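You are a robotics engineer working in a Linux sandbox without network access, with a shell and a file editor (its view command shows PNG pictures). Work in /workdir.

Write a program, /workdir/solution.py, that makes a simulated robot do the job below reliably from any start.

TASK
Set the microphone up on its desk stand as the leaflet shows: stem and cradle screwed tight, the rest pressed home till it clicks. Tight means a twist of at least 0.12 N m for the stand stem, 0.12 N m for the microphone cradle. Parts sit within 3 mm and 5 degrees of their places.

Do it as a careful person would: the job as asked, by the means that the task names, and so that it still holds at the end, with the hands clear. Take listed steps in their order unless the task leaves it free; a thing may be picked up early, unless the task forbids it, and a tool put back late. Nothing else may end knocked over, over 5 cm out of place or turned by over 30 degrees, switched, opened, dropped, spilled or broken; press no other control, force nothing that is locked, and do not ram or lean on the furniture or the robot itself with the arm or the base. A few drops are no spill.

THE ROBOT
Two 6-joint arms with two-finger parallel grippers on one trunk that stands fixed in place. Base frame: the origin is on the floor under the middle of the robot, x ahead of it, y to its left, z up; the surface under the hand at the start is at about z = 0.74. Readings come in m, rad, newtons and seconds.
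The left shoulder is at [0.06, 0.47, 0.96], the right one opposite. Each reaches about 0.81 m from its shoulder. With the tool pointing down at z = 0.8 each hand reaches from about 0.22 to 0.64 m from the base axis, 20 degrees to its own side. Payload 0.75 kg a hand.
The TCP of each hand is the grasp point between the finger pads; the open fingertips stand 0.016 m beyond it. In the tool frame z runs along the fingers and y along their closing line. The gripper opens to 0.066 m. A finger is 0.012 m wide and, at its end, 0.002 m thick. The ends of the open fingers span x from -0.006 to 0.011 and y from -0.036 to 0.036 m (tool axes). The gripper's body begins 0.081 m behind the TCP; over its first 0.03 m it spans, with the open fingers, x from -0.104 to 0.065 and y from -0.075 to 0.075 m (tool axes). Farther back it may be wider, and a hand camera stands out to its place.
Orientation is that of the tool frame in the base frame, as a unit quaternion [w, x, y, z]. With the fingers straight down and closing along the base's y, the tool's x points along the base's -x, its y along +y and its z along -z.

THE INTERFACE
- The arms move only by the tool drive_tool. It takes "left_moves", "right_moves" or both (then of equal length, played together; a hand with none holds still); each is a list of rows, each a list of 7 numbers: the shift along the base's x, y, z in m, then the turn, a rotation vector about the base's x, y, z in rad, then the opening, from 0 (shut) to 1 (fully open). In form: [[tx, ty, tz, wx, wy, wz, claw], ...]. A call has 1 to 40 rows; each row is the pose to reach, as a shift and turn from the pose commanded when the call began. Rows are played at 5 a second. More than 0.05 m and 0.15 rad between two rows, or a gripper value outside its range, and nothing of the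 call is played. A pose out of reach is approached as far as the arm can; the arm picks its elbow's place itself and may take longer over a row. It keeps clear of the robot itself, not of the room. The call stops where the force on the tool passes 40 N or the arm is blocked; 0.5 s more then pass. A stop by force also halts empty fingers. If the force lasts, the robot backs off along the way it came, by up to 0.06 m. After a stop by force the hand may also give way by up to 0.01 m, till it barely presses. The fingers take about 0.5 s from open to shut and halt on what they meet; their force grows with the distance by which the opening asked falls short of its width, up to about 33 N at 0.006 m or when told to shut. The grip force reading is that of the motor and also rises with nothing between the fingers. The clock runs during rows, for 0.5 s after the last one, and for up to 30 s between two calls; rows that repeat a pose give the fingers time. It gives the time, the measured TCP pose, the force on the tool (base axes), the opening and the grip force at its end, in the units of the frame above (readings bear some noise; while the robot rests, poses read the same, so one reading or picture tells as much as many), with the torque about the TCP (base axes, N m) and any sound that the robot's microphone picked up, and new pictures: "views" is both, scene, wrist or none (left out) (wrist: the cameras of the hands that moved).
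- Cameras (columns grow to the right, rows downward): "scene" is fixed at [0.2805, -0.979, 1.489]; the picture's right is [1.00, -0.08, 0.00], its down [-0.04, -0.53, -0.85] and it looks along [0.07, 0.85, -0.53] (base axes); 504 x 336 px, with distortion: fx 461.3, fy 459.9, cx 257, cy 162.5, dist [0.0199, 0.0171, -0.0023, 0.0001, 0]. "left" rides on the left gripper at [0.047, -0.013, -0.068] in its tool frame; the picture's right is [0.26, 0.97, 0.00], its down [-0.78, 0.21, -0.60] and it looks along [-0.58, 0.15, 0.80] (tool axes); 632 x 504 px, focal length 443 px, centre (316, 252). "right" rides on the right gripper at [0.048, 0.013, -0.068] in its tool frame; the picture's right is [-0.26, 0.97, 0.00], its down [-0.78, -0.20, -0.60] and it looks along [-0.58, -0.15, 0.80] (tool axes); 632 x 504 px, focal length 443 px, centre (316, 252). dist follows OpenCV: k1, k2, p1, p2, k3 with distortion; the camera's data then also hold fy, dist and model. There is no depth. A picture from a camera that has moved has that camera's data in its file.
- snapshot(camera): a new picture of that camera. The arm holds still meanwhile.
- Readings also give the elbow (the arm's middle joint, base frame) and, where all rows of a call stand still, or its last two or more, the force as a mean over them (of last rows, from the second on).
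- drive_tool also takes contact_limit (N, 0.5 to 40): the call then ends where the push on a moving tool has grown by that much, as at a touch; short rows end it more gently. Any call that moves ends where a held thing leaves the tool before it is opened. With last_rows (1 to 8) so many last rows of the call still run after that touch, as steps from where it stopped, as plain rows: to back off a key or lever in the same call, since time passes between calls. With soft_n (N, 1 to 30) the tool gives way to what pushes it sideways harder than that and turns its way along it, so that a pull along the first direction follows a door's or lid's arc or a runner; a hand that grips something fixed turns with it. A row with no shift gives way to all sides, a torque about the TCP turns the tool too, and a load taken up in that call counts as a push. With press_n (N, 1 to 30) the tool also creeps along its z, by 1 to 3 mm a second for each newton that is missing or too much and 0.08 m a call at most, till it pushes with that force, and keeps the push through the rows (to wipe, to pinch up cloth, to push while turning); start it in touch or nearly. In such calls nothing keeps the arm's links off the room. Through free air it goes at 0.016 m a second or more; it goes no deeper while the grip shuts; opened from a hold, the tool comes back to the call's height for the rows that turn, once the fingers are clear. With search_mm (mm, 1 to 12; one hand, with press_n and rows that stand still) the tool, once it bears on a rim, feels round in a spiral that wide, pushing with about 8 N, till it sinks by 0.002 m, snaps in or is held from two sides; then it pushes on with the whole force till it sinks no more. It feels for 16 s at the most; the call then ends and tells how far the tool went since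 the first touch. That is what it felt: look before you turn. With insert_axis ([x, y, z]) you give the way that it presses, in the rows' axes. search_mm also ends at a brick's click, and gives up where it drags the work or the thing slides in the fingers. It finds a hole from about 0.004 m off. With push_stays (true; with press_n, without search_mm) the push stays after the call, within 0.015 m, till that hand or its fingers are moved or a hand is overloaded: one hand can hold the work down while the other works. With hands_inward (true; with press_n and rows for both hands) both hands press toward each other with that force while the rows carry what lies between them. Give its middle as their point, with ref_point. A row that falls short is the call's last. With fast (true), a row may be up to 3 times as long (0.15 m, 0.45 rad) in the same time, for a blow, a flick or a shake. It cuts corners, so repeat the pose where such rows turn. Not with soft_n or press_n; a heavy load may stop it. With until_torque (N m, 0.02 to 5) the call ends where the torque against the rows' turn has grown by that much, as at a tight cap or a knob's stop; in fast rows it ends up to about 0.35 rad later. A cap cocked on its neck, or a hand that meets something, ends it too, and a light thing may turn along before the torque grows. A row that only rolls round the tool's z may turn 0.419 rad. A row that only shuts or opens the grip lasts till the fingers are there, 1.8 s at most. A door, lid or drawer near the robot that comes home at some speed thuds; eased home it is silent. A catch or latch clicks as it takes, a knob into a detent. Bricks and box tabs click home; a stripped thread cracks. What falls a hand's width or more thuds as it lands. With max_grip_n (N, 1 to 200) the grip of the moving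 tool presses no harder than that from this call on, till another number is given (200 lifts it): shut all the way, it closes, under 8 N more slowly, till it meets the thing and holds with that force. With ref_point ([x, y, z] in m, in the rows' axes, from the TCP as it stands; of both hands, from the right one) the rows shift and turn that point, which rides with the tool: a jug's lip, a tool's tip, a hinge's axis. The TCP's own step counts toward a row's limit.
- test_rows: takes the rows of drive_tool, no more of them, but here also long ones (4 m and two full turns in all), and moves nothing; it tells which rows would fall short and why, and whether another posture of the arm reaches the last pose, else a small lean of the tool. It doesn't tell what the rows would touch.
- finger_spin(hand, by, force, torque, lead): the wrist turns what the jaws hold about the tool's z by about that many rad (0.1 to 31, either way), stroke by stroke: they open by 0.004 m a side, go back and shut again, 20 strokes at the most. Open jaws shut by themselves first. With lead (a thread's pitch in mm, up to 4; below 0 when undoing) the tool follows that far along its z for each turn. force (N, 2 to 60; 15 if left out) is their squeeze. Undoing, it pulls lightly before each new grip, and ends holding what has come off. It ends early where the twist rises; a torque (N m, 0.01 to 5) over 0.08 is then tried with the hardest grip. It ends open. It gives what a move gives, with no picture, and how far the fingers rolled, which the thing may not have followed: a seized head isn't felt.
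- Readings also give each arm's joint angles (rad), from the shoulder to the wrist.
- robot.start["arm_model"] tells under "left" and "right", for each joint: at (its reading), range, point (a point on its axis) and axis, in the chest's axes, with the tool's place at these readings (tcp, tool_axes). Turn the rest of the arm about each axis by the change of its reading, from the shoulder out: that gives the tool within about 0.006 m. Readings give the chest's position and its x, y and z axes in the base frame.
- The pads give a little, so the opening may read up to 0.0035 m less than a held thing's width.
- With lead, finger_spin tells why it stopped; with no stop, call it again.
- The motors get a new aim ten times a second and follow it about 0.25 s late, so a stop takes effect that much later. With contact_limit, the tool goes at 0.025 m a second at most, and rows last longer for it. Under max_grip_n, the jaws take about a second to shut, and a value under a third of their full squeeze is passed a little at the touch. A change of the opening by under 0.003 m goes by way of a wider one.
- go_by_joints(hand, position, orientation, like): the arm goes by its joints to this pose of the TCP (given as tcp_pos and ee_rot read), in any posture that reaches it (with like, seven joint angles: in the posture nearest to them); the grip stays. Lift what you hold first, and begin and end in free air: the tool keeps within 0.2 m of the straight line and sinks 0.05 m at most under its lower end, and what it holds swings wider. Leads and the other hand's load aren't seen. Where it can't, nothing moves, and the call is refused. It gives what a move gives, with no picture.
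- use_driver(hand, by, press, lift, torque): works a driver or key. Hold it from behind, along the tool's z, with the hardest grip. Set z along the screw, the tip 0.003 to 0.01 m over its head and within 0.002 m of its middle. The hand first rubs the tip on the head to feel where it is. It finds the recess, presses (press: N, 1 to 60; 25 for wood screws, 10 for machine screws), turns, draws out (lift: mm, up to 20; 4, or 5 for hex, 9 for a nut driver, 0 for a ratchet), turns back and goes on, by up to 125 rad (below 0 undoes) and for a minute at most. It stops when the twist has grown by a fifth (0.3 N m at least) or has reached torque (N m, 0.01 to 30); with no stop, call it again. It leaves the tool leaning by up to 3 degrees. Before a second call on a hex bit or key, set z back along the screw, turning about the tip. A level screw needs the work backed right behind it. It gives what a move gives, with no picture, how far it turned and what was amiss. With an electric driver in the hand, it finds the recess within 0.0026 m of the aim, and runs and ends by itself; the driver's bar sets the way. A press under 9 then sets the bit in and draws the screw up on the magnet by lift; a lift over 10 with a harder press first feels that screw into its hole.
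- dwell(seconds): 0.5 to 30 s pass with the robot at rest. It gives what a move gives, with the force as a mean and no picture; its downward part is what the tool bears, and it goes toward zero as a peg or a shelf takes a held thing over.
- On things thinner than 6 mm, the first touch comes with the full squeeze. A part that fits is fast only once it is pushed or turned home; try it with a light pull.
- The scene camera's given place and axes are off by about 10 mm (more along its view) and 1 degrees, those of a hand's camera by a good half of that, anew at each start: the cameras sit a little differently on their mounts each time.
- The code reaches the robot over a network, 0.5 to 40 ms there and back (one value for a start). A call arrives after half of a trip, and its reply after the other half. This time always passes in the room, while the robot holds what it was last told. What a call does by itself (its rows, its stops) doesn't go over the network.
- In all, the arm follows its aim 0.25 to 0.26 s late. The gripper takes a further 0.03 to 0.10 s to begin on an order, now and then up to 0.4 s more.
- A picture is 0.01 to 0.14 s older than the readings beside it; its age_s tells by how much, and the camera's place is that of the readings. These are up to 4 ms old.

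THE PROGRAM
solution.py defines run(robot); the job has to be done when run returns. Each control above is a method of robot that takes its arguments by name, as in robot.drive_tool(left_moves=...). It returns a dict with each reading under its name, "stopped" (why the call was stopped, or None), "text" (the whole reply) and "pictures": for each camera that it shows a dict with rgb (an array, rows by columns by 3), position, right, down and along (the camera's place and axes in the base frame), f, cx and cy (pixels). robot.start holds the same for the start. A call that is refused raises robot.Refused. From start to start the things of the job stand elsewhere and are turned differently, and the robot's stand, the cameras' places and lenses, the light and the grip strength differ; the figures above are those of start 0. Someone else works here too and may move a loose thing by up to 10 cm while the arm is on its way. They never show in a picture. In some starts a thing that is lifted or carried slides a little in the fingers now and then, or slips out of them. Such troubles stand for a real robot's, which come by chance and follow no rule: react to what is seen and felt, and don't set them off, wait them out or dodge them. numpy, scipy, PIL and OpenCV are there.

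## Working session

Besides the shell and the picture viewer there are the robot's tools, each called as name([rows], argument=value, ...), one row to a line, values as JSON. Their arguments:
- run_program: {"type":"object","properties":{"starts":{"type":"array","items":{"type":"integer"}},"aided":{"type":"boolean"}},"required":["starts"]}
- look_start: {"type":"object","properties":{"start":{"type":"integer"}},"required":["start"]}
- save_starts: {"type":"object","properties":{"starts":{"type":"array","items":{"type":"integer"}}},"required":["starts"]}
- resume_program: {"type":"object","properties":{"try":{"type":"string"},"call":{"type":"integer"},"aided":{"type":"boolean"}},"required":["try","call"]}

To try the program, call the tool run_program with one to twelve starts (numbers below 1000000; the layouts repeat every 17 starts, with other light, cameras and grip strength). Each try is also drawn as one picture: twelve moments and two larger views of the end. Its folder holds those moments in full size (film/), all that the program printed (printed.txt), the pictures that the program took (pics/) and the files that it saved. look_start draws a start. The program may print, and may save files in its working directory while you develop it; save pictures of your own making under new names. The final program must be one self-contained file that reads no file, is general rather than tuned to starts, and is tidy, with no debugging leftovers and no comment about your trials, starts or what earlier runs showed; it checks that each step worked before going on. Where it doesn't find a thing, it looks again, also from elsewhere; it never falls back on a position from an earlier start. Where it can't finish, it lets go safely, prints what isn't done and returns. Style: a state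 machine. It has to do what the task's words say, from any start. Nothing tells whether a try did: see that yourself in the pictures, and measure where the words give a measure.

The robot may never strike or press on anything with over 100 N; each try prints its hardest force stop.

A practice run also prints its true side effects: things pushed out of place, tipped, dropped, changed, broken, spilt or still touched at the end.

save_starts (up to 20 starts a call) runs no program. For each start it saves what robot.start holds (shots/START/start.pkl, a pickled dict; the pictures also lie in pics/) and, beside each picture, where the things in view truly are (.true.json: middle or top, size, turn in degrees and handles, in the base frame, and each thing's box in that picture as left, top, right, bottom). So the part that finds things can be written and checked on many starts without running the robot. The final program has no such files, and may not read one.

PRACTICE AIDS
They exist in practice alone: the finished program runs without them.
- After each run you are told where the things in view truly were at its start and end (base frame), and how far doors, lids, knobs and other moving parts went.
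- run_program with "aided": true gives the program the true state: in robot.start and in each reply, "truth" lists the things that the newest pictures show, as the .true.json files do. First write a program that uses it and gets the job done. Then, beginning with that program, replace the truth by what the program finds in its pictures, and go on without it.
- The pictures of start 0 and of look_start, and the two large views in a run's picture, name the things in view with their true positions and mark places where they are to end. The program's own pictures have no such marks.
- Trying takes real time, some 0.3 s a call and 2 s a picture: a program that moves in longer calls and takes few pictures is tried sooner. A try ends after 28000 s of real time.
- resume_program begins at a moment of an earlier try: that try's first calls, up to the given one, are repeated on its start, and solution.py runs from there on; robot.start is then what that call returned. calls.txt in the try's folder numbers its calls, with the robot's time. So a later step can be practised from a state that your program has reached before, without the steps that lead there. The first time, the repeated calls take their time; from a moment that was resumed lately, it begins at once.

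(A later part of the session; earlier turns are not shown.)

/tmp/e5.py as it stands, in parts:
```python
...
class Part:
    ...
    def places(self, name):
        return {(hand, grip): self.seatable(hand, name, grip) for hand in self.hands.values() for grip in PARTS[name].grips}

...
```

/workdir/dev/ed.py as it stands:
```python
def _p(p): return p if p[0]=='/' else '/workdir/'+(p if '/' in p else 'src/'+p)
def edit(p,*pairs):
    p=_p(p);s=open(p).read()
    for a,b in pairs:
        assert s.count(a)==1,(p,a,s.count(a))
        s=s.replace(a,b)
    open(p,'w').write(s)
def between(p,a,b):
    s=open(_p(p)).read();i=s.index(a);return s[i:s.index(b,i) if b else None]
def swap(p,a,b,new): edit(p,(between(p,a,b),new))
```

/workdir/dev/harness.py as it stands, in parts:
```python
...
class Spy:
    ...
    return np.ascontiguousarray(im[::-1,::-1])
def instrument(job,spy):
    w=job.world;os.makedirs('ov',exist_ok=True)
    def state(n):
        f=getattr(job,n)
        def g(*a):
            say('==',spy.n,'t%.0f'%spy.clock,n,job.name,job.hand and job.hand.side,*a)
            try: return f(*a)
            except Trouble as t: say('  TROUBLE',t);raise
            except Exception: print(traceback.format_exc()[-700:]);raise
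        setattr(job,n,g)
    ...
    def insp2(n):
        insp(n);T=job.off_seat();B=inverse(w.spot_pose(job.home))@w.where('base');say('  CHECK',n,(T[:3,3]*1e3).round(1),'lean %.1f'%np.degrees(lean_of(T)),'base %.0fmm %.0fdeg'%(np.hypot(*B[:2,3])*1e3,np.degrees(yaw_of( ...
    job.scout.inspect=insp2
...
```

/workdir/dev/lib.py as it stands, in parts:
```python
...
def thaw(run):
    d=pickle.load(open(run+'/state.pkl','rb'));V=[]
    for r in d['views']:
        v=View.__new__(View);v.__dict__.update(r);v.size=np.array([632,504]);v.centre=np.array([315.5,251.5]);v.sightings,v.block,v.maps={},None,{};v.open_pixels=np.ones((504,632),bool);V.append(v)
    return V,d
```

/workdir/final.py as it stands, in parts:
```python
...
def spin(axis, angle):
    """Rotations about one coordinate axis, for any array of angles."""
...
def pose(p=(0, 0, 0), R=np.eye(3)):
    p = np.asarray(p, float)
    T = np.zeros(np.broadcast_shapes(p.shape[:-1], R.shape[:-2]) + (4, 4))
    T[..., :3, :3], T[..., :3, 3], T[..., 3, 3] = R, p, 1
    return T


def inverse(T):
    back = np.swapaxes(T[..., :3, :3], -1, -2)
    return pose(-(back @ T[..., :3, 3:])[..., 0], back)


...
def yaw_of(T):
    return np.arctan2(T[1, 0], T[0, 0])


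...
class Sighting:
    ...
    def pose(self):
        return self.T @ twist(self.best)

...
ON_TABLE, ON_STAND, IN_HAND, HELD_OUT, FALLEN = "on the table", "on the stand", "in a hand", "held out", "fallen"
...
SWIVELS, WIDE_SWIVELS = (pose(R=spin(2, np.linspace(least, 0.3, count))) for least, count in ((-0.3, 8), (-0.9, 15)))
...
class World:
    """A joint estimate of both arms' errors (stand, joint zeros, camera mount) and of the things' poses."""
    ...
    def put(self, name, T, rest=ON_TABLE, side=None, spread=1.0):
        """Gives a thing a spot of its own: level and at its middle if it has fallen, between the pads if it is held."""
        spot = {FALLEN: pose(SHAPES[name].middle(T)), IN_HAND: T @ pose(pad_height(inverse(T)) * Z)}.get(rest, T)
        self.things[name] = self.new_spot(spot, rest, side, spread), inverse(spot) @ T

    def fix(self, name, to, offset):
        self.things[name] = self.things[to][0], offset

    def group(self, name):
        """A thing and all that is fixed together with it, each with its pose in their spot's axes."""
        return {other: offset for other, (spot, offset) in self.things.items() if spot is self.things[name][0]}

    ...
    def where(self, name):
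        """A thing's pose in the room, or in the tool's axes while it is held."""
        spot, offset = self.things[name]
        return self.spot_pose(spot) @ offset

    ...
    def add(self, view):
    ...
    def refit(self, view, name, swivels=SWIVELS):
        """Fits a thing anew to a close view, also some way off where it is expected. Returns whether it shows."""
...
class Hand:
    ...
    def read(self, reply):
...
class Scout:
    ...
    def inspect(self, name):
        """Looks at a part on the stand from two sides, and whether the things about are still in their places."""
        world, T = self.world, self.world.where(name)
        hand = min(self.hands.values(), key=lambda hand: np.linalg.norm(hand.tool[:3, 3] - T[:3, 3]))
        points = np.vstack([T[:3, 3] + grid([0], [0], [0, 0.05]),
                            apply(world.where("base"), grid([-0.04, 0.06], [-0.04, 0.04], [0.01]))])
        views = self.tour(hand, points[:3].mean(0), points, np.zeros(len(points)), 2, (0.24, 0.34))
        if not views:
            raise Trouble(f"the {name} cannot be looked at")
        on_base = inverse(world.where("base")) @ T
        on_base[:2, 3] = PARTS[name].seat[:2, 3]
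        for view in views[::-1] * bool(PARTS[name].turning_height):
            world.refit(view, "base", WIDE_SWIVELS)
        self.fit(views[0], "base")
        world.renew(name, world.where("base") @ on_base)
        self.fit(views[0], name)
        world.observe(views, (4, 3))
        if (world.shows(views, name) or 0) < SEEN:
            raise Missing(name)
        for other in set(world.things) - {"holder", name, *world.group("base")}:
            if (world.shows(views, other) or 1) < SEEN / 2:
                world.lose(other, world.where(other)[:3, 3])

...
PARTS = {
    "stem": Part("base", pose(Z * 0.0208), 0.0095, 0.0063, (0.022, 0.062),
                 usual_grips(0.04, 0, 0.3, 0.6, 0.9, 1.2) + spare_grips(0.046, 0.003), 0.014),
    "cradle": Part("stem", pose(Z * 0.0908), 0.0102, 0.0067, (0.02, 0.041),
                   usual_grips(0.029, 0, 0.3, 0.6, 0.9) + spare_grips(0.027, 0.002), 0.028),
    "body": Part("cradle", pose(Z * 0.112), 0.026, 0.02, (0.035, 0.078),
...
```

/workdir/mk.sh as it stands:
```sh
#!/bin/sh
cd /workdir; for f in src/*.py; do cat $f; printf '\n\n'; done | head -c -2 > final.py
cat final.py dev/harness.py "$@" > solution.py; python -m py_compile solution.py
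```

```bash
cd /workdir; cat dev/ih2.py; sed -n 1,406p src/50_world.py
```

```text
exec(open('/workdir/dev/lib.py').read())
import re
ims=[]
def ov(w,v,n):
    im=v.rgb[...,::-1].astype(np.uint8).copy();T=w.before_camera(v,n)
    for u in v.project(apply(T,w.edges(v,n,T)[0])):
        if (abs(u)<2000).all(): cv2.circle(im,tuple((u+.5).astype(int).tolist()),2,(0,255,0),-1)
    return np.ascontiguousarray(im[::-1,::-1])
cases=[]
for run in sorted(glob.glob('/workdir/runs/04[5-8]_*')+glob.glob('/workdir/runs/05[25]_*')):
    if not os.path.exists(run+'/log.txt') or not os.path.exists(run+'/state.pkl'): continue
    state=None;first=None
    for l in open(run+'/log.txt'):
        m=re.match(r'== \d+ t\d+ (\w+) (\w+)',l)
        if m: state,name=m.groups()
        m=re.match(r'  v(\d+) c\d+ ',l)
        if m and state in('pick','carry','enter'):
            q=re.search(name+r' q([\d.]+)/',l)
            if q and float(q.group(1))<0.345: cases.append((run,name,int(m.group(1)),float(q.group(1)),state))
print(len(cases))
last=None
for run,name,k,q0,state in cases:
    if run!=last: V,D=thaw(run);last=run
    v=V[k]
    def fresh():
        w=World();w.mounts=D['mounts'];w.x[:36]=D['x'];w.solve=lambda *a:None;return w
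    best=None
    for g in PARTS[name].grips[:6]:
        if g.short or abs(SHAPES[name].width(g.height)-v.width)>0.0045: continue
        for h in g.holds()[:2 if name=='shield' else 1]:
            w=fresh();w.add(v);w.put(name,inverse(h),IN_HAND,v.side);v.sightings={}
            q=w.quality(v,name) or 0
            if not best or q>best[0]: best=q,w.where(name),g
    if not best: continue
    w=fresh();w.add(v);v.sightings={};w.put(name,best[1],IN_HAND,v.side);t=time.time();ok=w.refit(v,name);T=w.where(name)
    print(run[-11:],name,k,state,q0,best[2].tilt,ok,'%.1fs'%(time.time()-t),[round(s.quality,2) for s in v.sightings.values()],'pad %.3f'%pad_height(inverse(T)),np.degrees(unrot(T[:3,:3]@best[1][:3,:3].T)).round(),flush=True)
    ims.append(ov(w,v,name))
tile(ims[-24:],6,'/workdir/m1.png',.4)
# ---------------------------------------------------------------- what is known of the arms and the things

ARM_ERROR = np.r_[4 * MM, 4 * MM, 4 * MM, 0.006, 0.006, 0.01,
                  np.radians([0.8, 0.6, 0.7, 2.5, 1.6, 2.5]),
                  5 * MM, 5 * MM, 7 * MM, 0.008, 0.008, 0.008]
ARM_INDEX = {"left": np.arange(18), "right": np.arange(18, 36)}
VIEW_ERROR = np.array([0.25 * MM] * 3 + [0.0006] * 3)
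SEEN, CLEARLY_SEEN, SURELY_SEEN = 0.22, 0.34, 0.45
DECISIVE = 9
FRESH = np.array([7, 7, 0.2, 0.25, 0.25, 3])


def doubt(across, up=0.1 * MM, lean=0.001, yaw=0.001):
    """How far off a pose may be, along and about its own axes."""
    return np.array([across, across, up, lean, lean, yaw])


ON_TABLE, ON_STAND, IN_HAND, HELD_OUT, FALLEN = "on the table", "on the stand", "in a hand", "held out", "fallen"
UNREST = {
    ON_TABLE: doubt(1.5 * MM, 0.5 * MM, 0.004, 0.012),
    ON_STAND: doubt(1.2 * MM, 2 * MM, 0.006),
    IN_HAND: doubt(1.2 * MM, 1.5 * MM, 0.012, 0.03),
    HELD_OUT: doubt(2 * MM, 3 * MM, 0.02, 0.05),
    FALLEN: doubt(2 * MM, 0.5 * MM, 0.012, 0.04),
}
SHIFTS = {
    ON_TABLE: grid(*[range(-8, 9, 4)] * 2, [0]) * MM,
    ON_STAND: grid(*[[-4, 0, 4]] * 2, range(-8, 9, 4)) * MM,
    IN_HAND: np.vstack([grid(*[[-3, 0, 3]] * 2, [-4, 0]), grid([0], [0], range(-50, 10, 4))]) * MM,
    HELD_OUT: grid(*[range(-8, 9, 4)] * 2, range(-12, 13, 4)) * MM,
    FALLEN: grid(*[range(-10, 11, 4)] * 2, [0]) * MM,
}
SWIVELS, WIDE_SWIVELS = (pose(R=spin(2, np.linspace(least, 0.3, count))) for least, count in ((-0.3, 8), (-0.9, 15)))
SLIDES = np.array([pose(PAD + (x, 0, z), spin(1, angle)) @ pose(-PAD)
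                   for x, z, angle in grid([-0.005, 0, 0.005], [0, 0.005], [-0.36, -0.24, -0.12, 0.12, 0.24, 0.36])])
SWINGS = np.vstack([pose(pivot, spin(1, np.linspace(-1.1, 1.1, 23))) @ pose(-PAD) for pivot in (PAD, FINGERTIP)])
FAR_SHIFTS = pose(grid([0], [0], range(-60, 11, 5)) * MM)


@dataclass(eq=False)
class Spot:
    """A pose that a thing kept for a while: in the room, or in the axes of the tool on one side."""
    guess: np.ndarray
    index: np.ndarray
    rest: str
    side: str


class World:
    """A joint estimate of both arms' errors (stand, joint zeros, camera mount) and of the things' poses."""

    def __init__(self):
        self.views, self.mounts = [], {}
        self.forget()

    def forget(self):
        self.x, self.spread = np.zeros(36), np.tile(ARM_ERROR, 2)
        self.things, self.lost = {}, {}
        for view in self.views:
            view.sightings, view.block = {}, None

    def stand(self, side):
        return pose(SHOULDER[side]) @ twist(self.x[ARM_INDEX[side][:6]]) @ pose(-SHOULDER[side])

    def zeros(self, side):
        return self.x[ARM_INDEX[side][6:12]]

    def tool(self, side, q):
        return self.stand(side) @ chain(side, q + self.zeros(side))[0]

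    def joints(self, side, T, near=np.zeros(6)):
        return solve_joints(side, inverse(self.stand(side)) @ T, near) - self.zeros(side)

    def mount(self, side):
        return self.mounts[side] @ twist(self.x[ARM_INDEX[side][12:]])

    def camera(self, view):
        return self.tool(view.side, view.q) @ view.on_tool @ twist(self.x[ARM_INDEX[view.side][12:]])

    def new_spot(self, T, rest, side, spread):
        if rest in (ON_TABLE, ON_STAND):
            T = pose([*T[:2, 3], TABLE if rest == ON_TABLE else T[2, 3]], spin(2, yaw_of(T)))
        self.x, self.spread = np.r_[self.x, np.zeros(6)], np.r_[self.spread, UNREST[rest] * spread]
        return Spot(T, len(self.x) - 6 + np.arange(6), rest, side)

    def put(self, name, T, rest=ON_TABLE, side=None, spread=1.0):
        """Gives a thing a spot of its own: level and at its middle if it has fallen, between the pads if it is held."""
        spot = {FALLEN: pose(SHAPES[name].middle(T)), IN_HAND: T @ pose(pad_height(inverse(T)) * Z)}.get(rest, T)
        self.things[name] = self.new_spot(spot, rest, side, spread), inverse(spot) @ T

    def fix(self, name, to, offset):
        self.things[name] = self.things[to][0], offset

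    def group(self, name):
        """A thing and all that is fixed together with it, each with its pose in their spot's axes."""
        return {other: offset for other, (spot, offset) in self.things.items() if spot is self.things[name][0]}

    def renew(self, name, T, spread=1.0):
        """Gives a thing's whole group a new spot."""
        old = self.things[name][0]
        spot = self.new_spot(T, old.rest, old.side, spread)
        self.things.update({other: (spot, offset) for other, offset in self.group(name).items()})
        return spot

    def lose(self, name, place):
        """Forgets a thing's group, except where it was last and how it hangs together."""
        group = self.group(name)
        self.lost[name] = place, {other: inverse(group[name]) @ offset for other, offset in group.items()}
        for other in group:
            del self.things[other]

    def spot_pose(self, spot):
        return spot.guess @ twist(self.x[spot.index])

    def where(self, name):
        """A thing's pose in the room, or in the tool's axes while it is held."""
        spot, offset = self.things[name]
        return self.spot_pose(spot) @ offset

    def rest(self, name):
        return self.things[name][0].rest if name in self.things else None

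    def held_by(self, name):
        return self.things[name][0].side

    def solids(self, without=()):
        standing = [name for name in self.things if name not in without and not self.held_by(name)]
        return Solids.join(SHAPES[name].solids.placed(self.where(name)) for name in standing)

    def add(self, view):
        self.mounts.setdefault(view.side, view.on_tool)
        view.mask_fingers(self.mount(view.side))
        self.views.append(view)
        for old in self.views[:-3]:
            old.maps = {}
        for old in self.views[:-24]:
            old.rgb = old.open_pixels = None
        return view

    def linearise(self, view, tolerance):
        """A view's share of the normal equations, with the view's own small pose error taken out."""
        side = view.side
        camera, mount, stand = self.camera(view), self.mount(side), self.stand(side)
        _, points, axes = chain(side, view.q + self.zeros(side))
        moves = np.hstack([adjoint(pose(SHOULDER[side])),
                           adjoint(stand) @ np.hstack([np.cross(points, axes), axes]).T, adjoint(camera)])
        spots = [spot for spot in view.sightings if spot]
        index = np.concatenate([ARM_INDEX[side]] + [spot.index for spot in spots])
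        H = np.diag(np.r_[np.zeros(len(index)), VIEW_ERROR ** -2])
        g = np.zeros(len(H))
        for spot, seen in view.sightings.items():
            J = np.zeros((6, len(H)))
            T = self.spot_pose(spot) if spot else pose()
            if spot and not spot.side:
                J[:, :18] = -adjoint(inverse(T)) @ moves
                J[:, -6:] = J[:, 12:18]
                T = inverse(camera) @ T
            else:
                T = inverse(mount) @ T
                J[:, 12:18] = -adjoint(inverse(T))
            if spot:
                first = 18 + 6 * spots.index(spot)
                J[:, first:first + 6] = np.eye(6)
            d = untwist(inverse(seen.T) @ T)
            seen.misfit = (d - seen.best) @ seen.H @ (d - seen.best)
            weight = 1 / (1 + seen.misfit / tolerance)
            H += weight * J.T @ seen.H @ J
            g += weight * J.T @ (seen.b - seen.H @ d)
        share = H[:-6, -6:] @ np.linalg.inv(H[-6:, -6:])
        return index, H[:-6, :-6] - share @ H[-6:, :-6], g[:-6] - share @ g[-6:], self.x[index]

    def solve(self, tolerance=60.0):
        H, g = np.diag(self.spread ** -2), -self.x / self.spread ** 2
        for view in self.views:
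            if not view.block or np.abs(self.x[view.block[0]] - view.block[3]).max() > 0.001:
                view.block = self.linearise(view, tolerance)
            index, block, pull, at = view.block
            H[np.ix_(index, index)] += block
            g[index] += pull - block @ (self.x[index] - at)
        self.x = self.x + np.linalg.solve(H, g)

    def before_camera(self, view, name):
        """The pose of a thing's spot in a camera's axes."""
        spot = self.things[name][0]
        return inverse(self.mount(view.side) if spot.side else self.camera(view)) @ self.spot_pose(spot)

    def edges(self, view, name, T):
        """The edges that a thing's group shows when its spot is at T before the camera, in the spot's axes."""
        mount, group = self.mount(view.side), self.group(name)
        places = {other: (T if other in group else self.before_camera(view, other)) @ offset
                  for other, (spot, offset) in self.things.items() if spot.side in (None, view.side)}
        solids = {other: SHAPES[other].solids.placed(place) for other, place in places.items()}
        edges = []
        for member, offset in group.items():
            points, tangents, kinds = SHAPES[member].outline(inverse(T @ offset)[:3, 3])
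            near = apply(T @ offset, points)
            others = Solids.join(solid for other, solid in solids.items() if other != member)
            seen = ~(others.hides(np.zeros(3), near) | fingers_hide(view.width, mount[:3, 3], apply(mount, near)))
            edges.append((apply(offset, points[seen]), tangents[seen] @ offset[:3, :3].T, kinds[seen]))
        return [np.concatenate(x) for x in zip(*edges)]

    def follow(self, view, name, T, reaches, loose):
        """Pulls a spot before the camera on to the edges in one picture. Returns the last Sighting or None."""
        seen, start = None, T
        for reach in reaches:
            seen = view.measure(T, *self.edges(view, name, T), reach, loose, untwist(inverse(T) @ start))
            if not seen:
                break
            T = seen.pose
        return seen

    def observe(self, views, reaches=(5, 4, 3)):
        """Fits all things that stand in the room to the views and updates the estimate."""
        standing = {spot: name for name, (spot, _) in self.things.items() if not spot.side}
        for reach in reaches:
            for view in views:
                view.sightings, view.block = {}, None
                for spot, name in standing.items():
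                    T = self.before_camera(view, name)
                    far = reach * np.linalg.norm(T[:3, 3]) / view.focal
                    seen = self.follow(view, name, T, [reach], doubt(far, far, 0.02, 0.05))
                    if seen and seen.quality > SEEN:
                        view.sightings[spot] = seen
            self.solve()

    def in_view(self, view, name):
        T = self.before_camera(view, name)
        pixels, _, usable = view.edge_pixels(T, *self.edges(view, name, T)[:2])
        return (usable & ((pixels > 8) & (pixels < view.size - 8)).all(1)).sum() >= 40

    def quality(self, view, name):
        """How well a thing's edges show in a view about where it is believed to be (None if out of sight)."""
        seen = self.follow(view, name, self.before_camera(view, name), (5, 3), doubt(0.5 * MM, 0.3 * MM, 0.003, 0.01))
        return seen.quality if seen and seen.count >= 30 else None

    def shows(self, views, name):
        """The usual quality of a thing in those views that have it in sight, or None."""
        qualities = [quality for view in views if (quality := self.quality(view, name)) is not None]
        return np.median(qualities) / SHAPES[name].plain if qualities else None

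    def likely_poses(self, view, name, swivels):
        """Poses before the camera to which a thing's spot may have been shifted, turned or have slid in the fingers.

        They come in sets, the likelier first.
        """
        spot, expected = self.things[name][0], self.before_camera(view, name)
        poses = [expected @ pose(SHIFTS[spot.rest])]
        if name == "base":
            poses.append(expected @ swivels)
        if spot.side:
            poses.append(inverse(self.mount(spot.side)) @ SLIDES @ self.spot_pose(spot))
        yield np.vstack(poses)
        if spot.side:
            yield np.vstack(inverse(self.mount(spot.side)) @ SWINGS[:, None] @ self.spot_pose(spot) @ FAR_SHIFTS)

    def refit(self, view, name, swivels=SWIVELS):
        """Fits a thing anew to a close view, also some way off where it is expected. Returns whether it shows."""
        spot, expected = self.things[name][0], self.before_camera(view, name)
        loose, camera = UNREST[spot.rest], self.spot_pose(spot) @ inverse(expected)
        guess = spot.guess if spot.rest == IN_HAND else self.spot_pose(spot)

        def merit(seen):
            off = untwist(inverse(expected) @ seen.pose) / loose
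            return seen.support - min(off @ off / 3, DECISIVE)

        def ranked(starts, reaches):
            fits = (self.follow(view, name, T, reaches, loose) for T in starts)
            return sorted(filter(None, fits), key=merit, reverse=True)

        rough = []
        for starts in self.likely_poses(view, name, swivels):
            rough += ranked(starts, (12, 7))[:4]
            fits = ranked([expected] + [seen.pose for seen in rough], (7, 5, 3))
            if fits and fits[0].quality > CLEARLY_SEEN:
                break
        if not fits or fits[0].quality < SEEN:
            return False
        best = fits[0]
        moved = best.surprise(inverse(camera) @ guess, loose) > (16 if spot.side else 36)
        spot = self.renew(name, camera @ best.pose if moved else guess)
        self.x[spot.index] = untwist(inverse(spot.guess) @ camera @ best.pose)
        view.sightings[spot], view.block = best, None
        self.solve()
        return True

    def fit_mount(self, views):
        """Finds where a camera sits from the fingers, which stay put in its pictures while all else moves."""
        stack = np.array([view.rgb for view in views])
        light = stack.max((0, 3))
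        dark = cv2.morphologyEx(np.uint8(light < 0.55 * np.percentile(light, 75)), cv2.MORPH_OPEN, round_kernel(3))
        plain = np.full_like(stack[0], 200)
        for contour in sorted(cv2.findContours(dark, cv2.RETR_EXTERNAL, cv2.CHAIN_APPROX_SIMPLE)[0],
                              key=cv2.contourArea)[-2:]:
            cv2.fillConvexPoly(plain, cv2.convexHull(contour), (30, 30, 30))
        still = self.add(copy.copy(views[-1]))
        for image, reaches in ((plain, (70, 50, 30, 20, 10, 6)), (stack.mean(0), (4, 3))):
            still.rgb, still.maps = image, {}
            for reach in reaches:
                mount = self.mount(still.side)
                seen = still.measure(inverse(mount), *still.finger_outline(mount), reach, ARM_ERROR[12:] * 2)
                still.sightings, still.block = {None: seen}, None
                self.solve(np.inf)
        for view in views:
            view.mask_fingers(self.mount(view.side))
        return seen.quality > 0.3

    def spot_disc(self, view):
        """Looks for the base as a dark disc on the wood, which works while the camera's pose is still rough."""
        step, corner = 0.004, np.array([0.15, -0.5, TABLE + 0.006])
        cells = corner + step * grid(np.arange(150), np.arange(250), [0])
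        back = inverse(self.camera(view))
        pixels = view.project(apply(back, cells))
        wood, shown = view.lookup(view.wood(), pixels)
        red = view.lookup(view.rgb[..., 0], pixels)[0]
        dark = ~wood & (red < 0.75 * np.median(red[wood & shown]) if (wood & shown).any() else False)
        wood, dark, shown = (np.float32(x & shown).reshape(150, 250) for x in (wood, dark, shown))
        radius = np.hypot(*np.mgrid[-20:21, -20:21]) * step
        best, found = 0.6, None
        for scale in (0.86, 0.93, 1.0, 1.07, 1.15):
            score = 1.0
            for image, inner, outer in ((dark, 0.035, 0.055), (wood, 0.061, 0.07)):
                kernel = np.float32((radius > inner * scale) & (radius < outer * scale))
                share = [cv2.filter2D(x, -1, kernel / kernel.sum(), borderType=cv2.BORDER_CONSTANT)
                         for x in (image, shown)]
                score = score * share[0] / np.maximum(share[1], 0.7)
            if score.max() > best:
                best, found = score.max(), back @ pose(cells[score.argmax()] - 0.006 * scale * Z)
                found[:3, 3] /= scale
        if found is None:
            return None
        mount = self.mount(view.side)
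        for reach in (10, 8, 6, 4, 3, 3):
            edges = SHAPES["disc"].outline(inverse(found)[:3, 3])
            shown = ~fingers_hide(view.width, mount[:3, 3], apply(mount @ found, edges[0]))
            seen = view.measure(found, *(x[shown] for x in edges), reach, doubt(0.01, 0.01, 0.03))
            if not seen:
                return None
            found = seen.pose
        return seen if seen.quality > 0.5 and seen.count > 50 else None

    def anchor(self, views):
        """A first correction of the arms from the base's disc alone. Returns the views that agree on it."""
        discs = {view: seen for view in views if (seen := self.spot_disc(view))}
        if len(discs) < 4:
            return []
        middle = np.median([(self.camera(view) @ seen.T)[:3, 3] for view, seen in discs.items()], 0)
        self.put("base", pose(middle), spread=FRESH * [5, 5, 1, 1, 1, 0.01])
        for view, seen in discs.items():
            view.sightings = {self.things["base"][0]: seen}
        for tolerance in (1e4, 3e3, 1e3, 300, 100, 30, 30):
            for view in discs:
                view.block = None
            self.solve(tolerance)
        return [view for view, seen in discs.items() if seen.misfit < 150]

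    def scan(self, shape, views, poses, reach):
        """How well the views show a shape's edges at each of some poses with about the same axes."""
        total, count = np.zeros(len(poses)), np.zeros(len(poses))
        tiles = np.round((poses[:, :2, 3] - poses[:, :2, 3].mean(0)) / 0.07) @ [1000, 1]
        for view in views:
            before = inverse(self.camera(view)) @ poses
            for tile in np.unique(tiles):
                inside = np.flatnonzero(tiles == tile)
                T = pose(before[inside, :3, 3].mean(0), before[0, :3, :3])
                if (np.abs(view.project(T[:3, 3]) - view.centre) > view.size * 0.8).any():
                    continue
                points, tangents, _ = shape.outline(inverse(T)[:3, 3])
                _, normals, usable = view.edge_pixels(T, points, tangents)
                keep = np.flatnonzero(usable)
                keep = keep[np.linspace(0, len(keep) - 1, min(len(keep), 70)).astype(int)]
                pixels = view.project(apply(np.float32(before[inside]), np.float32(points[keep])))
                edge, shown = view.lookup(view.edge_maps(reach), pixels, direction_bin(normals[keep]))
                total[inside] += (edge * shown).sum(1) / max(len(keep), 1) / 100
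                count[inside] += shown.sum(1) / max(len(keep), 1)
        return total / (count + 0.15 * len(views))

    def free_places(self, middle, span, step):
        """Points within span of the middle on which a thing may rest: on the free table or on the base."""
        cells = middle * [1, 1, 0] + grid(*(np.arange(-s, s + 1e-6, step) for s in span), [TABLE])
        solids = self.solids()
        cells[solids.distance(cells + DISC_TOP / 2 * Z) < 0, 2] += DISC_TOP
        room = solids.distance(cells + 0.01 * Z)
        return cells[room >= min(0.008, room.max())]

    def search(self, shape, views, stances, cells, reach=3, count=1):
        """The few unlike poses, of all stances at all cells, at which the views show a shape best."""
        poses = shifted(stances[:, None], cells)
        scores = np.array([self.scan(shape, views, row, reach) for row in poses])
        best = []
        for _ in range(count):
            best.append(poses.reshape(-1, 4, 4)[scores.argmax()])
            scores[np.abs((poses - best[-1])[..., :3, 2:] * [0.03, 1]).max((2, 3)) < 0.02] = -1
        return best

    def polish(self, shape, views, T, random):
        """Improves the rough pose of a resting thing by random trials in ever smaller steps."""
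        middle, lean = pose(shape.height / 2 * Z), min(0.15, 0.02 / shape.height)
        level, solids = (T @ middle)[2, 2:], self.solids()
        for size in np.geomspace(1, 0.12, 14):
            step = random.normal(size=(6, 200)) * np.linspace(0, 1.5 * size, 200)
            R = spin(0, lean * step[3]) @ spin(1, lean * step[4]) @ spin(2, 0.3 * bool(shape.tubes) * step[5])
            trials = T @ middle @ pose(0.007 * step[:3].T, R) @ inverse(middle)
            raised = np.abs((trials @ middle)[:, 2, 2:] - level) @ [0.2, 3] * (0.2 if shape.tubes else 1)
            sunk = solids.distance((trials @ middle)[:, :3, 3]) < 0
            T = trials[np.argmax(self.scan(shape, views, trials, 5 if size > 0.4 else 3) - raised - sunk)]
        return T
```

```bash
cd /workdir; cp -r src bak/src_r_putback; cp bak/src_q/74_plan.py bak/src_q/80_job.py src/; sed -i "s/B=inverse(w.spot_pose(job.home))@w.where('base')/B=inverse(HOME[0])@w.where('base')/; s/^def instrument(job,spy):/HOME=[]\ndef instrument(job,spy):\n    sv=job.scout.survey;job.scout.survey=lambda:(sv(),HOME.append(job.world.where('base')))/" dev/harness.py; ./mk.sh; cp final.py solution.py; sed -n 1,60p src/40_picture.py; cat dev/lib.py | head -40; sed -n 136,146p runs/059_start91/log.txt | cut -c1-160; ls runs | tail -30 | tr '\n' ' '
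```

```text
# ---------------------------------------------------------------- one picture

GAMMA = 2.2


def camera_pose(shot):
    u, _, v = np.linalg.svd(np.column_stack([shot["right"], shot["down"], shot["along"]]))
    return pose(shot["position"], u @ v)


def blur(image, sigma):
    return cv2.GaussianBlur(image, (0, 0), sigma)


def round_kernel(radius):
    return cv2.getStructuringElement(cv2.MORPH_ELLIPSE, (2 * radius + 1,) * 2)


def direction_bin(normals):
    return np.round(np.arctan2(normals[:, 1], normals[:, 0]) * 8 / np.pi).astype(int) % 8


class View:
    """A hand camera's picture, the readings that go with it and what was measured in it."""

    def __init__(self, side, shot, q, width):
        self.side, self.q, self.width = side, q, width
        self.rgb = np.asarray(shot["rgb"])
        self.size = np.array(self.rgb.shape[1::-1])
        self.focal, self.centre = shot["f"], np.array([shot["cx"], shot["cy"]]) - 0.5
        self.on_tool = inverse(chain(side, q)[0]) @ camera_pose(shot)
        self.sightings, self.block, self.maps = {}, None, {}
        self.open_pixels = np.ones(self.rgb.shape[:2], bool)

    def project(self, points):
        return self.focal * points[..., :2] / np.maximum(points[..., 2:], 0.003) + self.centre

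    def lookup(self, image, pixels, layer=None):
        """The image's values at the pixels, and which of them are in the picture and off the fingers."""
        whole = np.clip(pixels + 0.5, 0, self.size - 1).astype(np.int32)
        column, row = whole[..., 0], whole[..., 1]
        shown = ((whole > 0) & (whole < self.size - 1)).all(-1) & self.open_pixels[row, column]
        return image[row, column] if layer is None else image[layer, row, column], shown

    def mask_fingers(self, camera_on_tool):
        mask = np.zeros(self.rgb.shape[:2], np.uint8)
        for sign in (-1, 1):
            corners = apply(inverse(camera_on_tool), finger_corners(self.width, sign, -0.055))
            cv2.fillConvexPoly(mask, cv2.convexHull(self.project(corners).astype(np.int32)), 1)
        self.open_pixels = cv2.dilate(mask, round_kernel(5)) == 0

    def wood(self):
        """Which pixels have the colour of the table's top."""
        if "wood" not in self.maps:
            red, green, blue = cv2.split(np.log(blur(self.rgb.astype(np.float32), 1.2) + 4))
            warmth, tint, light = red - blue, green - (red + blue) / 2, (red + green + blue) / 3
            likely = (warmth > 0.35) & (warmth < 0.95) & (np.abs(tint - 0.1) < 0.08) & (light > 4.2)
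            usual = [np.median(x[likely]) if likely.any() else 9 for x in (warmth, tint, light)]
            self.maps["wood"] = ((np.abs(warmth - usual[0]) < 0.22) & (np.abs(tint - usual[1]) < 0.05)
                                 & (light > usual[2] - 0.75))
import glob,pickle,time,sys,json,os
exec(''.join(open(f).read()+'\n' for f in sorted(glob.glob(os.environ.get('SRC','/workdir/src')+'/[0-7]*.py'))))
np.set_printoptions(precision=4, suppress=True, linewidth=170)
NAMES={'stand stem':'stem','microphone body':'body','mesh grille':'grille','microphone cradle':'cradle','stand base':'base','shield holder':'holder','pop shield':'shield'}
def fused(side,r):
    q=np.delete(r[side+'_joint angles'],2)*JOINT_SIGN[side];T=chain(side,q)[0];W=np.array([3.]*3+[1.]*3)
    e=np.r_[r[side+'_tcp_pos']-T[:3,3],unrot(from_quaternion(r[side+'_ee_rot'])@T[:3,:3].T)];J=jacobian(side,q)*W[:,None]
    return q+np.linalg.solve(J.T@J+np.eye(6),J.T@(W*e))
def load(run):
    V=[]
    for r in pickle.load(open(run+'/log.pkl','rb')):
        for c,p in (r.get('pictures') or {}).items():
            if c=='scene': continue
            st=r.get('_last',r);v=View(c,p,fused(c,st),st[c+'_gripper_width']);v.truth=r.get('truth');V.append(v)
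    return V
def true_poses(things):
    P={}
    for t in things:
        n=NAMES.get(t['name'])
        if not n: continue
        R=rot([0,0,np.radians(t['yaw'])]);p=np.array([*t['centre'][:2],0.74])
        if n=='base': p-=R@[0.008,0,0]
        P[n]=pose(p,R)
    return P
def shot_truth(s):
    P={}
    for f in glob.glob('/workdir/shots/%d/pics/*.true.json'%(s%17)):
        j=json.load(open(f));P.update(true_poses(j if isinstance(j,list) else j['things']))
    return P
def draw(w,v,names=None,sc=1,up=True):
    im=cv2.resize((255*(v.rgb[...,::-1]/255.)**.7).astype(np.uint8),None,fx=sc,fy=sc,interpolation=cv2.INTER_CUBIC);m=w.mount(v.side)
    for n in names or w.things:
        if w.held_by(n) not in(None,v.side): continue
        T=w.before_camera(v,n);eye=inverse(T)[:3,3];p,t,k=SHAPES[n].outline(eye);h=SHAPES[n].solids.hides(eye,p)|fingers_hide(v.width,m[:3,3],apply(m@T,p))
        for u in v.project(apply(T,p[~h])):
            if (abs(u)<2000).all(): cv2.circle(im,tuple(((u+.5)*sc).astype(int).tolist()),0 if sc<2 else 1,(0,255,0),-1)
    return np.ascontiguousarray(im[::-1,::-1]) if up else im
def tile(ims,cols,out,sc=1):
    ims=ims+[0*ims[0]]*(-len(ims)%cols)
    cv2.imwrite(out,cv2.resize(np.vstack([np.hstack(ims[i:i+cols]) for i in range(0,len(ims),cols)]),None,fx=sc,fy=sc,interpolation=cv2.INTER_AREA))
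     roll 0.03 q6 0.19 tw 0.230 Fz 3.8
     roll 0.03 q6 0.22 tw 0.220 Fz 8.9
     roll 0.03 q6 0.23 tw 0.362 Fz 4.9
== 319 t597 check cradle right
  v54 c324 r base q0.55/326 d[ 6.6 -0.2  0.3][  0.1   0.  -16.9]
  v54 c324 r cradle q0.56/168 d[ 0.2  0.  -0.3][0.  0.1 0. ]
  shows cradle 2 0.52 [ 0.43  -0.04   0.831] 0.0
  shows shield 2 0.42 [0.461 0.144 0.74 ] 0.0
  CHECK cradle [ 0.1 -0.   0.1] lean 0.1
== 324 t606 pick body right
  v56 c327 r body q0.52/202 d[-0.6 -0.5  0.1][0. 0. 0.]
056_start8 057_start82 057_start83 057_start84 057_start85 057_start86 057_start87 057_start88 057_start89 057_start90 058_start100 058_start101 058_start102 058_start91 058_start92 058_start93 058_start94 058_start95 058_start96 058_start97 058_start98 058_start99 059_start91 059_start93 059_start95 059_start98 060_start74 060_start91 061_start15 061_start6 
```

```bash
cd /workdir; export OMP_NUM_THREADS=1 OPENBLAS_NUM_THREADS=1; cat > dev/sw.py <<'E'
exec(open('/workdir/dev/lib.py').read())
import re
for run in sorted(glob.glob(sys.argv[1])):
    if not os.path.exists(run+'/state.pkl') or not os.path.exists(run+'/log.txt'): continue
    ks=[];state=None
    for l in open(run+'/log.txt'):
        m=re.match(r'== \d+ t\d+ (\w+) (\w+)',l)
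        if m: state,name=m.groups()
        m=re.match(r'  v(\d+) c\d+ . base',l)
        if m and state=='check' and name=='cradle': ks.append(int(m.group(1)))
    if not ks: continue
    V,D=thaw(run);k=ks[-1];out=[]
    for err in (0,.25,.5,.75):
        w=World();w.mounts=D['mounts'];w.x[:36]=D['x'];w.spread[:36]*=.1
        w.solve=lambda *a:None
        views=[copy.copy(v) for v in V[k:k+2]]
        for v in views: v.sightings,v.maps={}, {};w.add(v)
        B=D['things']['base'];w.put('base',B@pose(R=spin(2,err)));w.fix('stem','base',PARTS['stem'].seat);w.put('cradle',B@PARTS['cradle'].seat,ON_STAND)
        t=time.time()
        for v in views[::-1]: w.refit(v,'base',WIDE_SWIVELS)
        w.refit(views[0],'base')
        out.append('%5.1f'%np.degrees(yaw_of(inverse(B)@w.where('base'))))
    print(run[-12:],*out,'%.1fs'%(time.time()-t),flush=True)
E
python dev/sw.py '/workdir/runs/05[2-5]_*' > o1.txt 2>&1 & python dev/sw.py '/workdir/runs/05[6-9]_*' > o2.txt 2>&1; wait; cat o1.txt o2.txt
```

```text
/052_start73  -0.0  -0.0  -0.0  -0.0 1.6s
/052_start74   0.1   0.0   0.2   0.1 1.5s
/052_start75   0.1   0.1   0.0   0.1 1.4s
/052_start76  -0.0  -0.1  -0.0  -0.0 1.4s
/052_start78  -0.2  -0.2  -0.2  -0.2 1.5s
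/052_start79  -0.1  -0.2  -0.1  -0.1 1.3s
/052_start80  -0.2  -0.3  -0.4  -0.1 1.4s
/052_start81  -0.3  -0.3  -0.3  -0.3 1.6s
/055_start19   0.2   0.3   0.3   0.3 1.4s
/055_start23   0.4   0.4   0.4   0.4 1.4s
/055_start28  -0.2  -0.2  -0.2  -0.2 1.2s
/055_start50  -0.2  -0.2  -0.2  -0.2 1.4s
/055_start80   0.1   0.1   0.1   0.1 1.2s
/055_start81  -0.1  -0.1  -0.1  -0.1 1.3s
s/056_start1   0.3   0.3   0.3   0.3 1.4s
s/056_start5  -0.1  -0.1  -0.1  -0.1 1.3s
/057_start82   0.4   0.4   0.4   0.4 1.4s
/057_start83   0.2   0.1   0.2   0.2 1.6s
/057_start84  -0.3  -0.3  -0.3  -0.3 1.5s
/057_start85   0.2   0.2   0.2   0.2 1.4s
/057_start86   0.3   0.3   0.3   0.3 1.4s
/057_start87   0.1   0.1   0.1   0.1 1.3s
/057_start88  -0.1  -0.1  -0.1  -0.1 1.3s
/057_start89  -0.2  -0.2  -0.2  -0.2 1.4s
/057_start90   0.1   0.1   0.1   0.1 1.2s
/059_start91   0.0   0.0   0.0   0.0 1.3s
/059_start93  -0.8  -0.5  -0.6  -0.3 1.3s
/059_start95   0.1   0.1   0.1   0.1 1.4s
/059_start98   0.2   0.2   0.2   0.2 1.2s
```

```bash
cd /workdir; export OMP_NUM_THREADS=1 OPENBLAS_NUM_THREADS=1; python - <<'E'
exec(open('/workdir/dev/ed.py').read())
edit('72_scout.py',('''        for view in views[::-1] * bool(PARTS[name].turning_height):
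            world.refit(view, "base", WIDE_SWIVELS)
''','''        if PARTS[name].turning_height:
            for view in reversed(views):
                world.refit(view, "base", WIDE_SWIVELS)
'''),('''"""Looks at a part on the stand from two sides, and whether the things about are still in their places."""''','''"""Looks at a part on the stand from two sides, and whether the things about are still in their places.

        The base may have turned along with a part that was screwed on.
        """'''))
edit('50_world.py',('''SWIVELS, WIDE_SWIVELS = (pose(R=spin(2, np.linspace(least, 0.3, count))) for least, count in ((-0.3, 8), (-0.9, 15)))
''','''SWIVELS, WIDE_SWIVELS = pose(R=spin(2, np.linspace(-0.3, 0.3, 8))), pose(R=spin(2, np.linspace(-0.9, 0.3, 15)))
'''),('''    def add(self, view):
''','''    def add(self, view):
        """Takes in a new view. Older ones keep what was measured in them, but not their pixels."""
'''))
E
awk 'length>120' src/*.py; ./mk.sh; cp final.py solution.py; python dev/fake.py '[0,3,15]' '[0]' | cut -c1-200; grep -n "\.rgb\|open_pixels" final.py | cut -c1-150; cp -r src bak/src_s; cp final.py bak/final_062.py
```

```text
0 0 OK 565s cpu 15s free 6 at press body ['g', 'press', 'lower'] stroke l 2.9; hand_over shield
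3 0 OK 551s cpu 11s free 6 at press body ['g', 'press', 'lower'] draw_base_near stem; stroke r 2.9; stroke r 2.4; hand_over shield
15 0 OK 560s cpu 11s free 6 at press body ['g', 'press', 'lower'] draw_base_near stem; stroke r 2.9; hand_over shield
406:        self.rgb = np.asarray(shot["rgb"])
407:        self.size = np.array(self.rgb.shape[1::-1])
411:        self.open_pixels = np.ones(self.rgb.shape[:2], bool)
420:        shown = ((whole > 0) & (whole < self.size - 1)).all(-1) & self.open_pixels[row, column]
424:        mask = np.zeros(self.rgb.shape[:2], np.uint8)
428:        self.open_pixels = cv2.dilate(mask, round_kernel(5)) == 0
433:            red, green, blue = cv2.split(np.log(blur(self.rgb.astype(np.float32), 1.2) + 4))
444:            image = blur(self.rgb.astype(np.float32), 1.0)
461:            image = blur(self.rgb.astype(np.float32) ** GAMMA, 0.7)
709:            old.rgb = old.open_pixels = None
860:        stack = np.array([view.rgb for view in views])
869:            still.rgb, still.maps = image, {}
886:        red = view.lookup(view.rgb[..., 0], pixels)[0]
```

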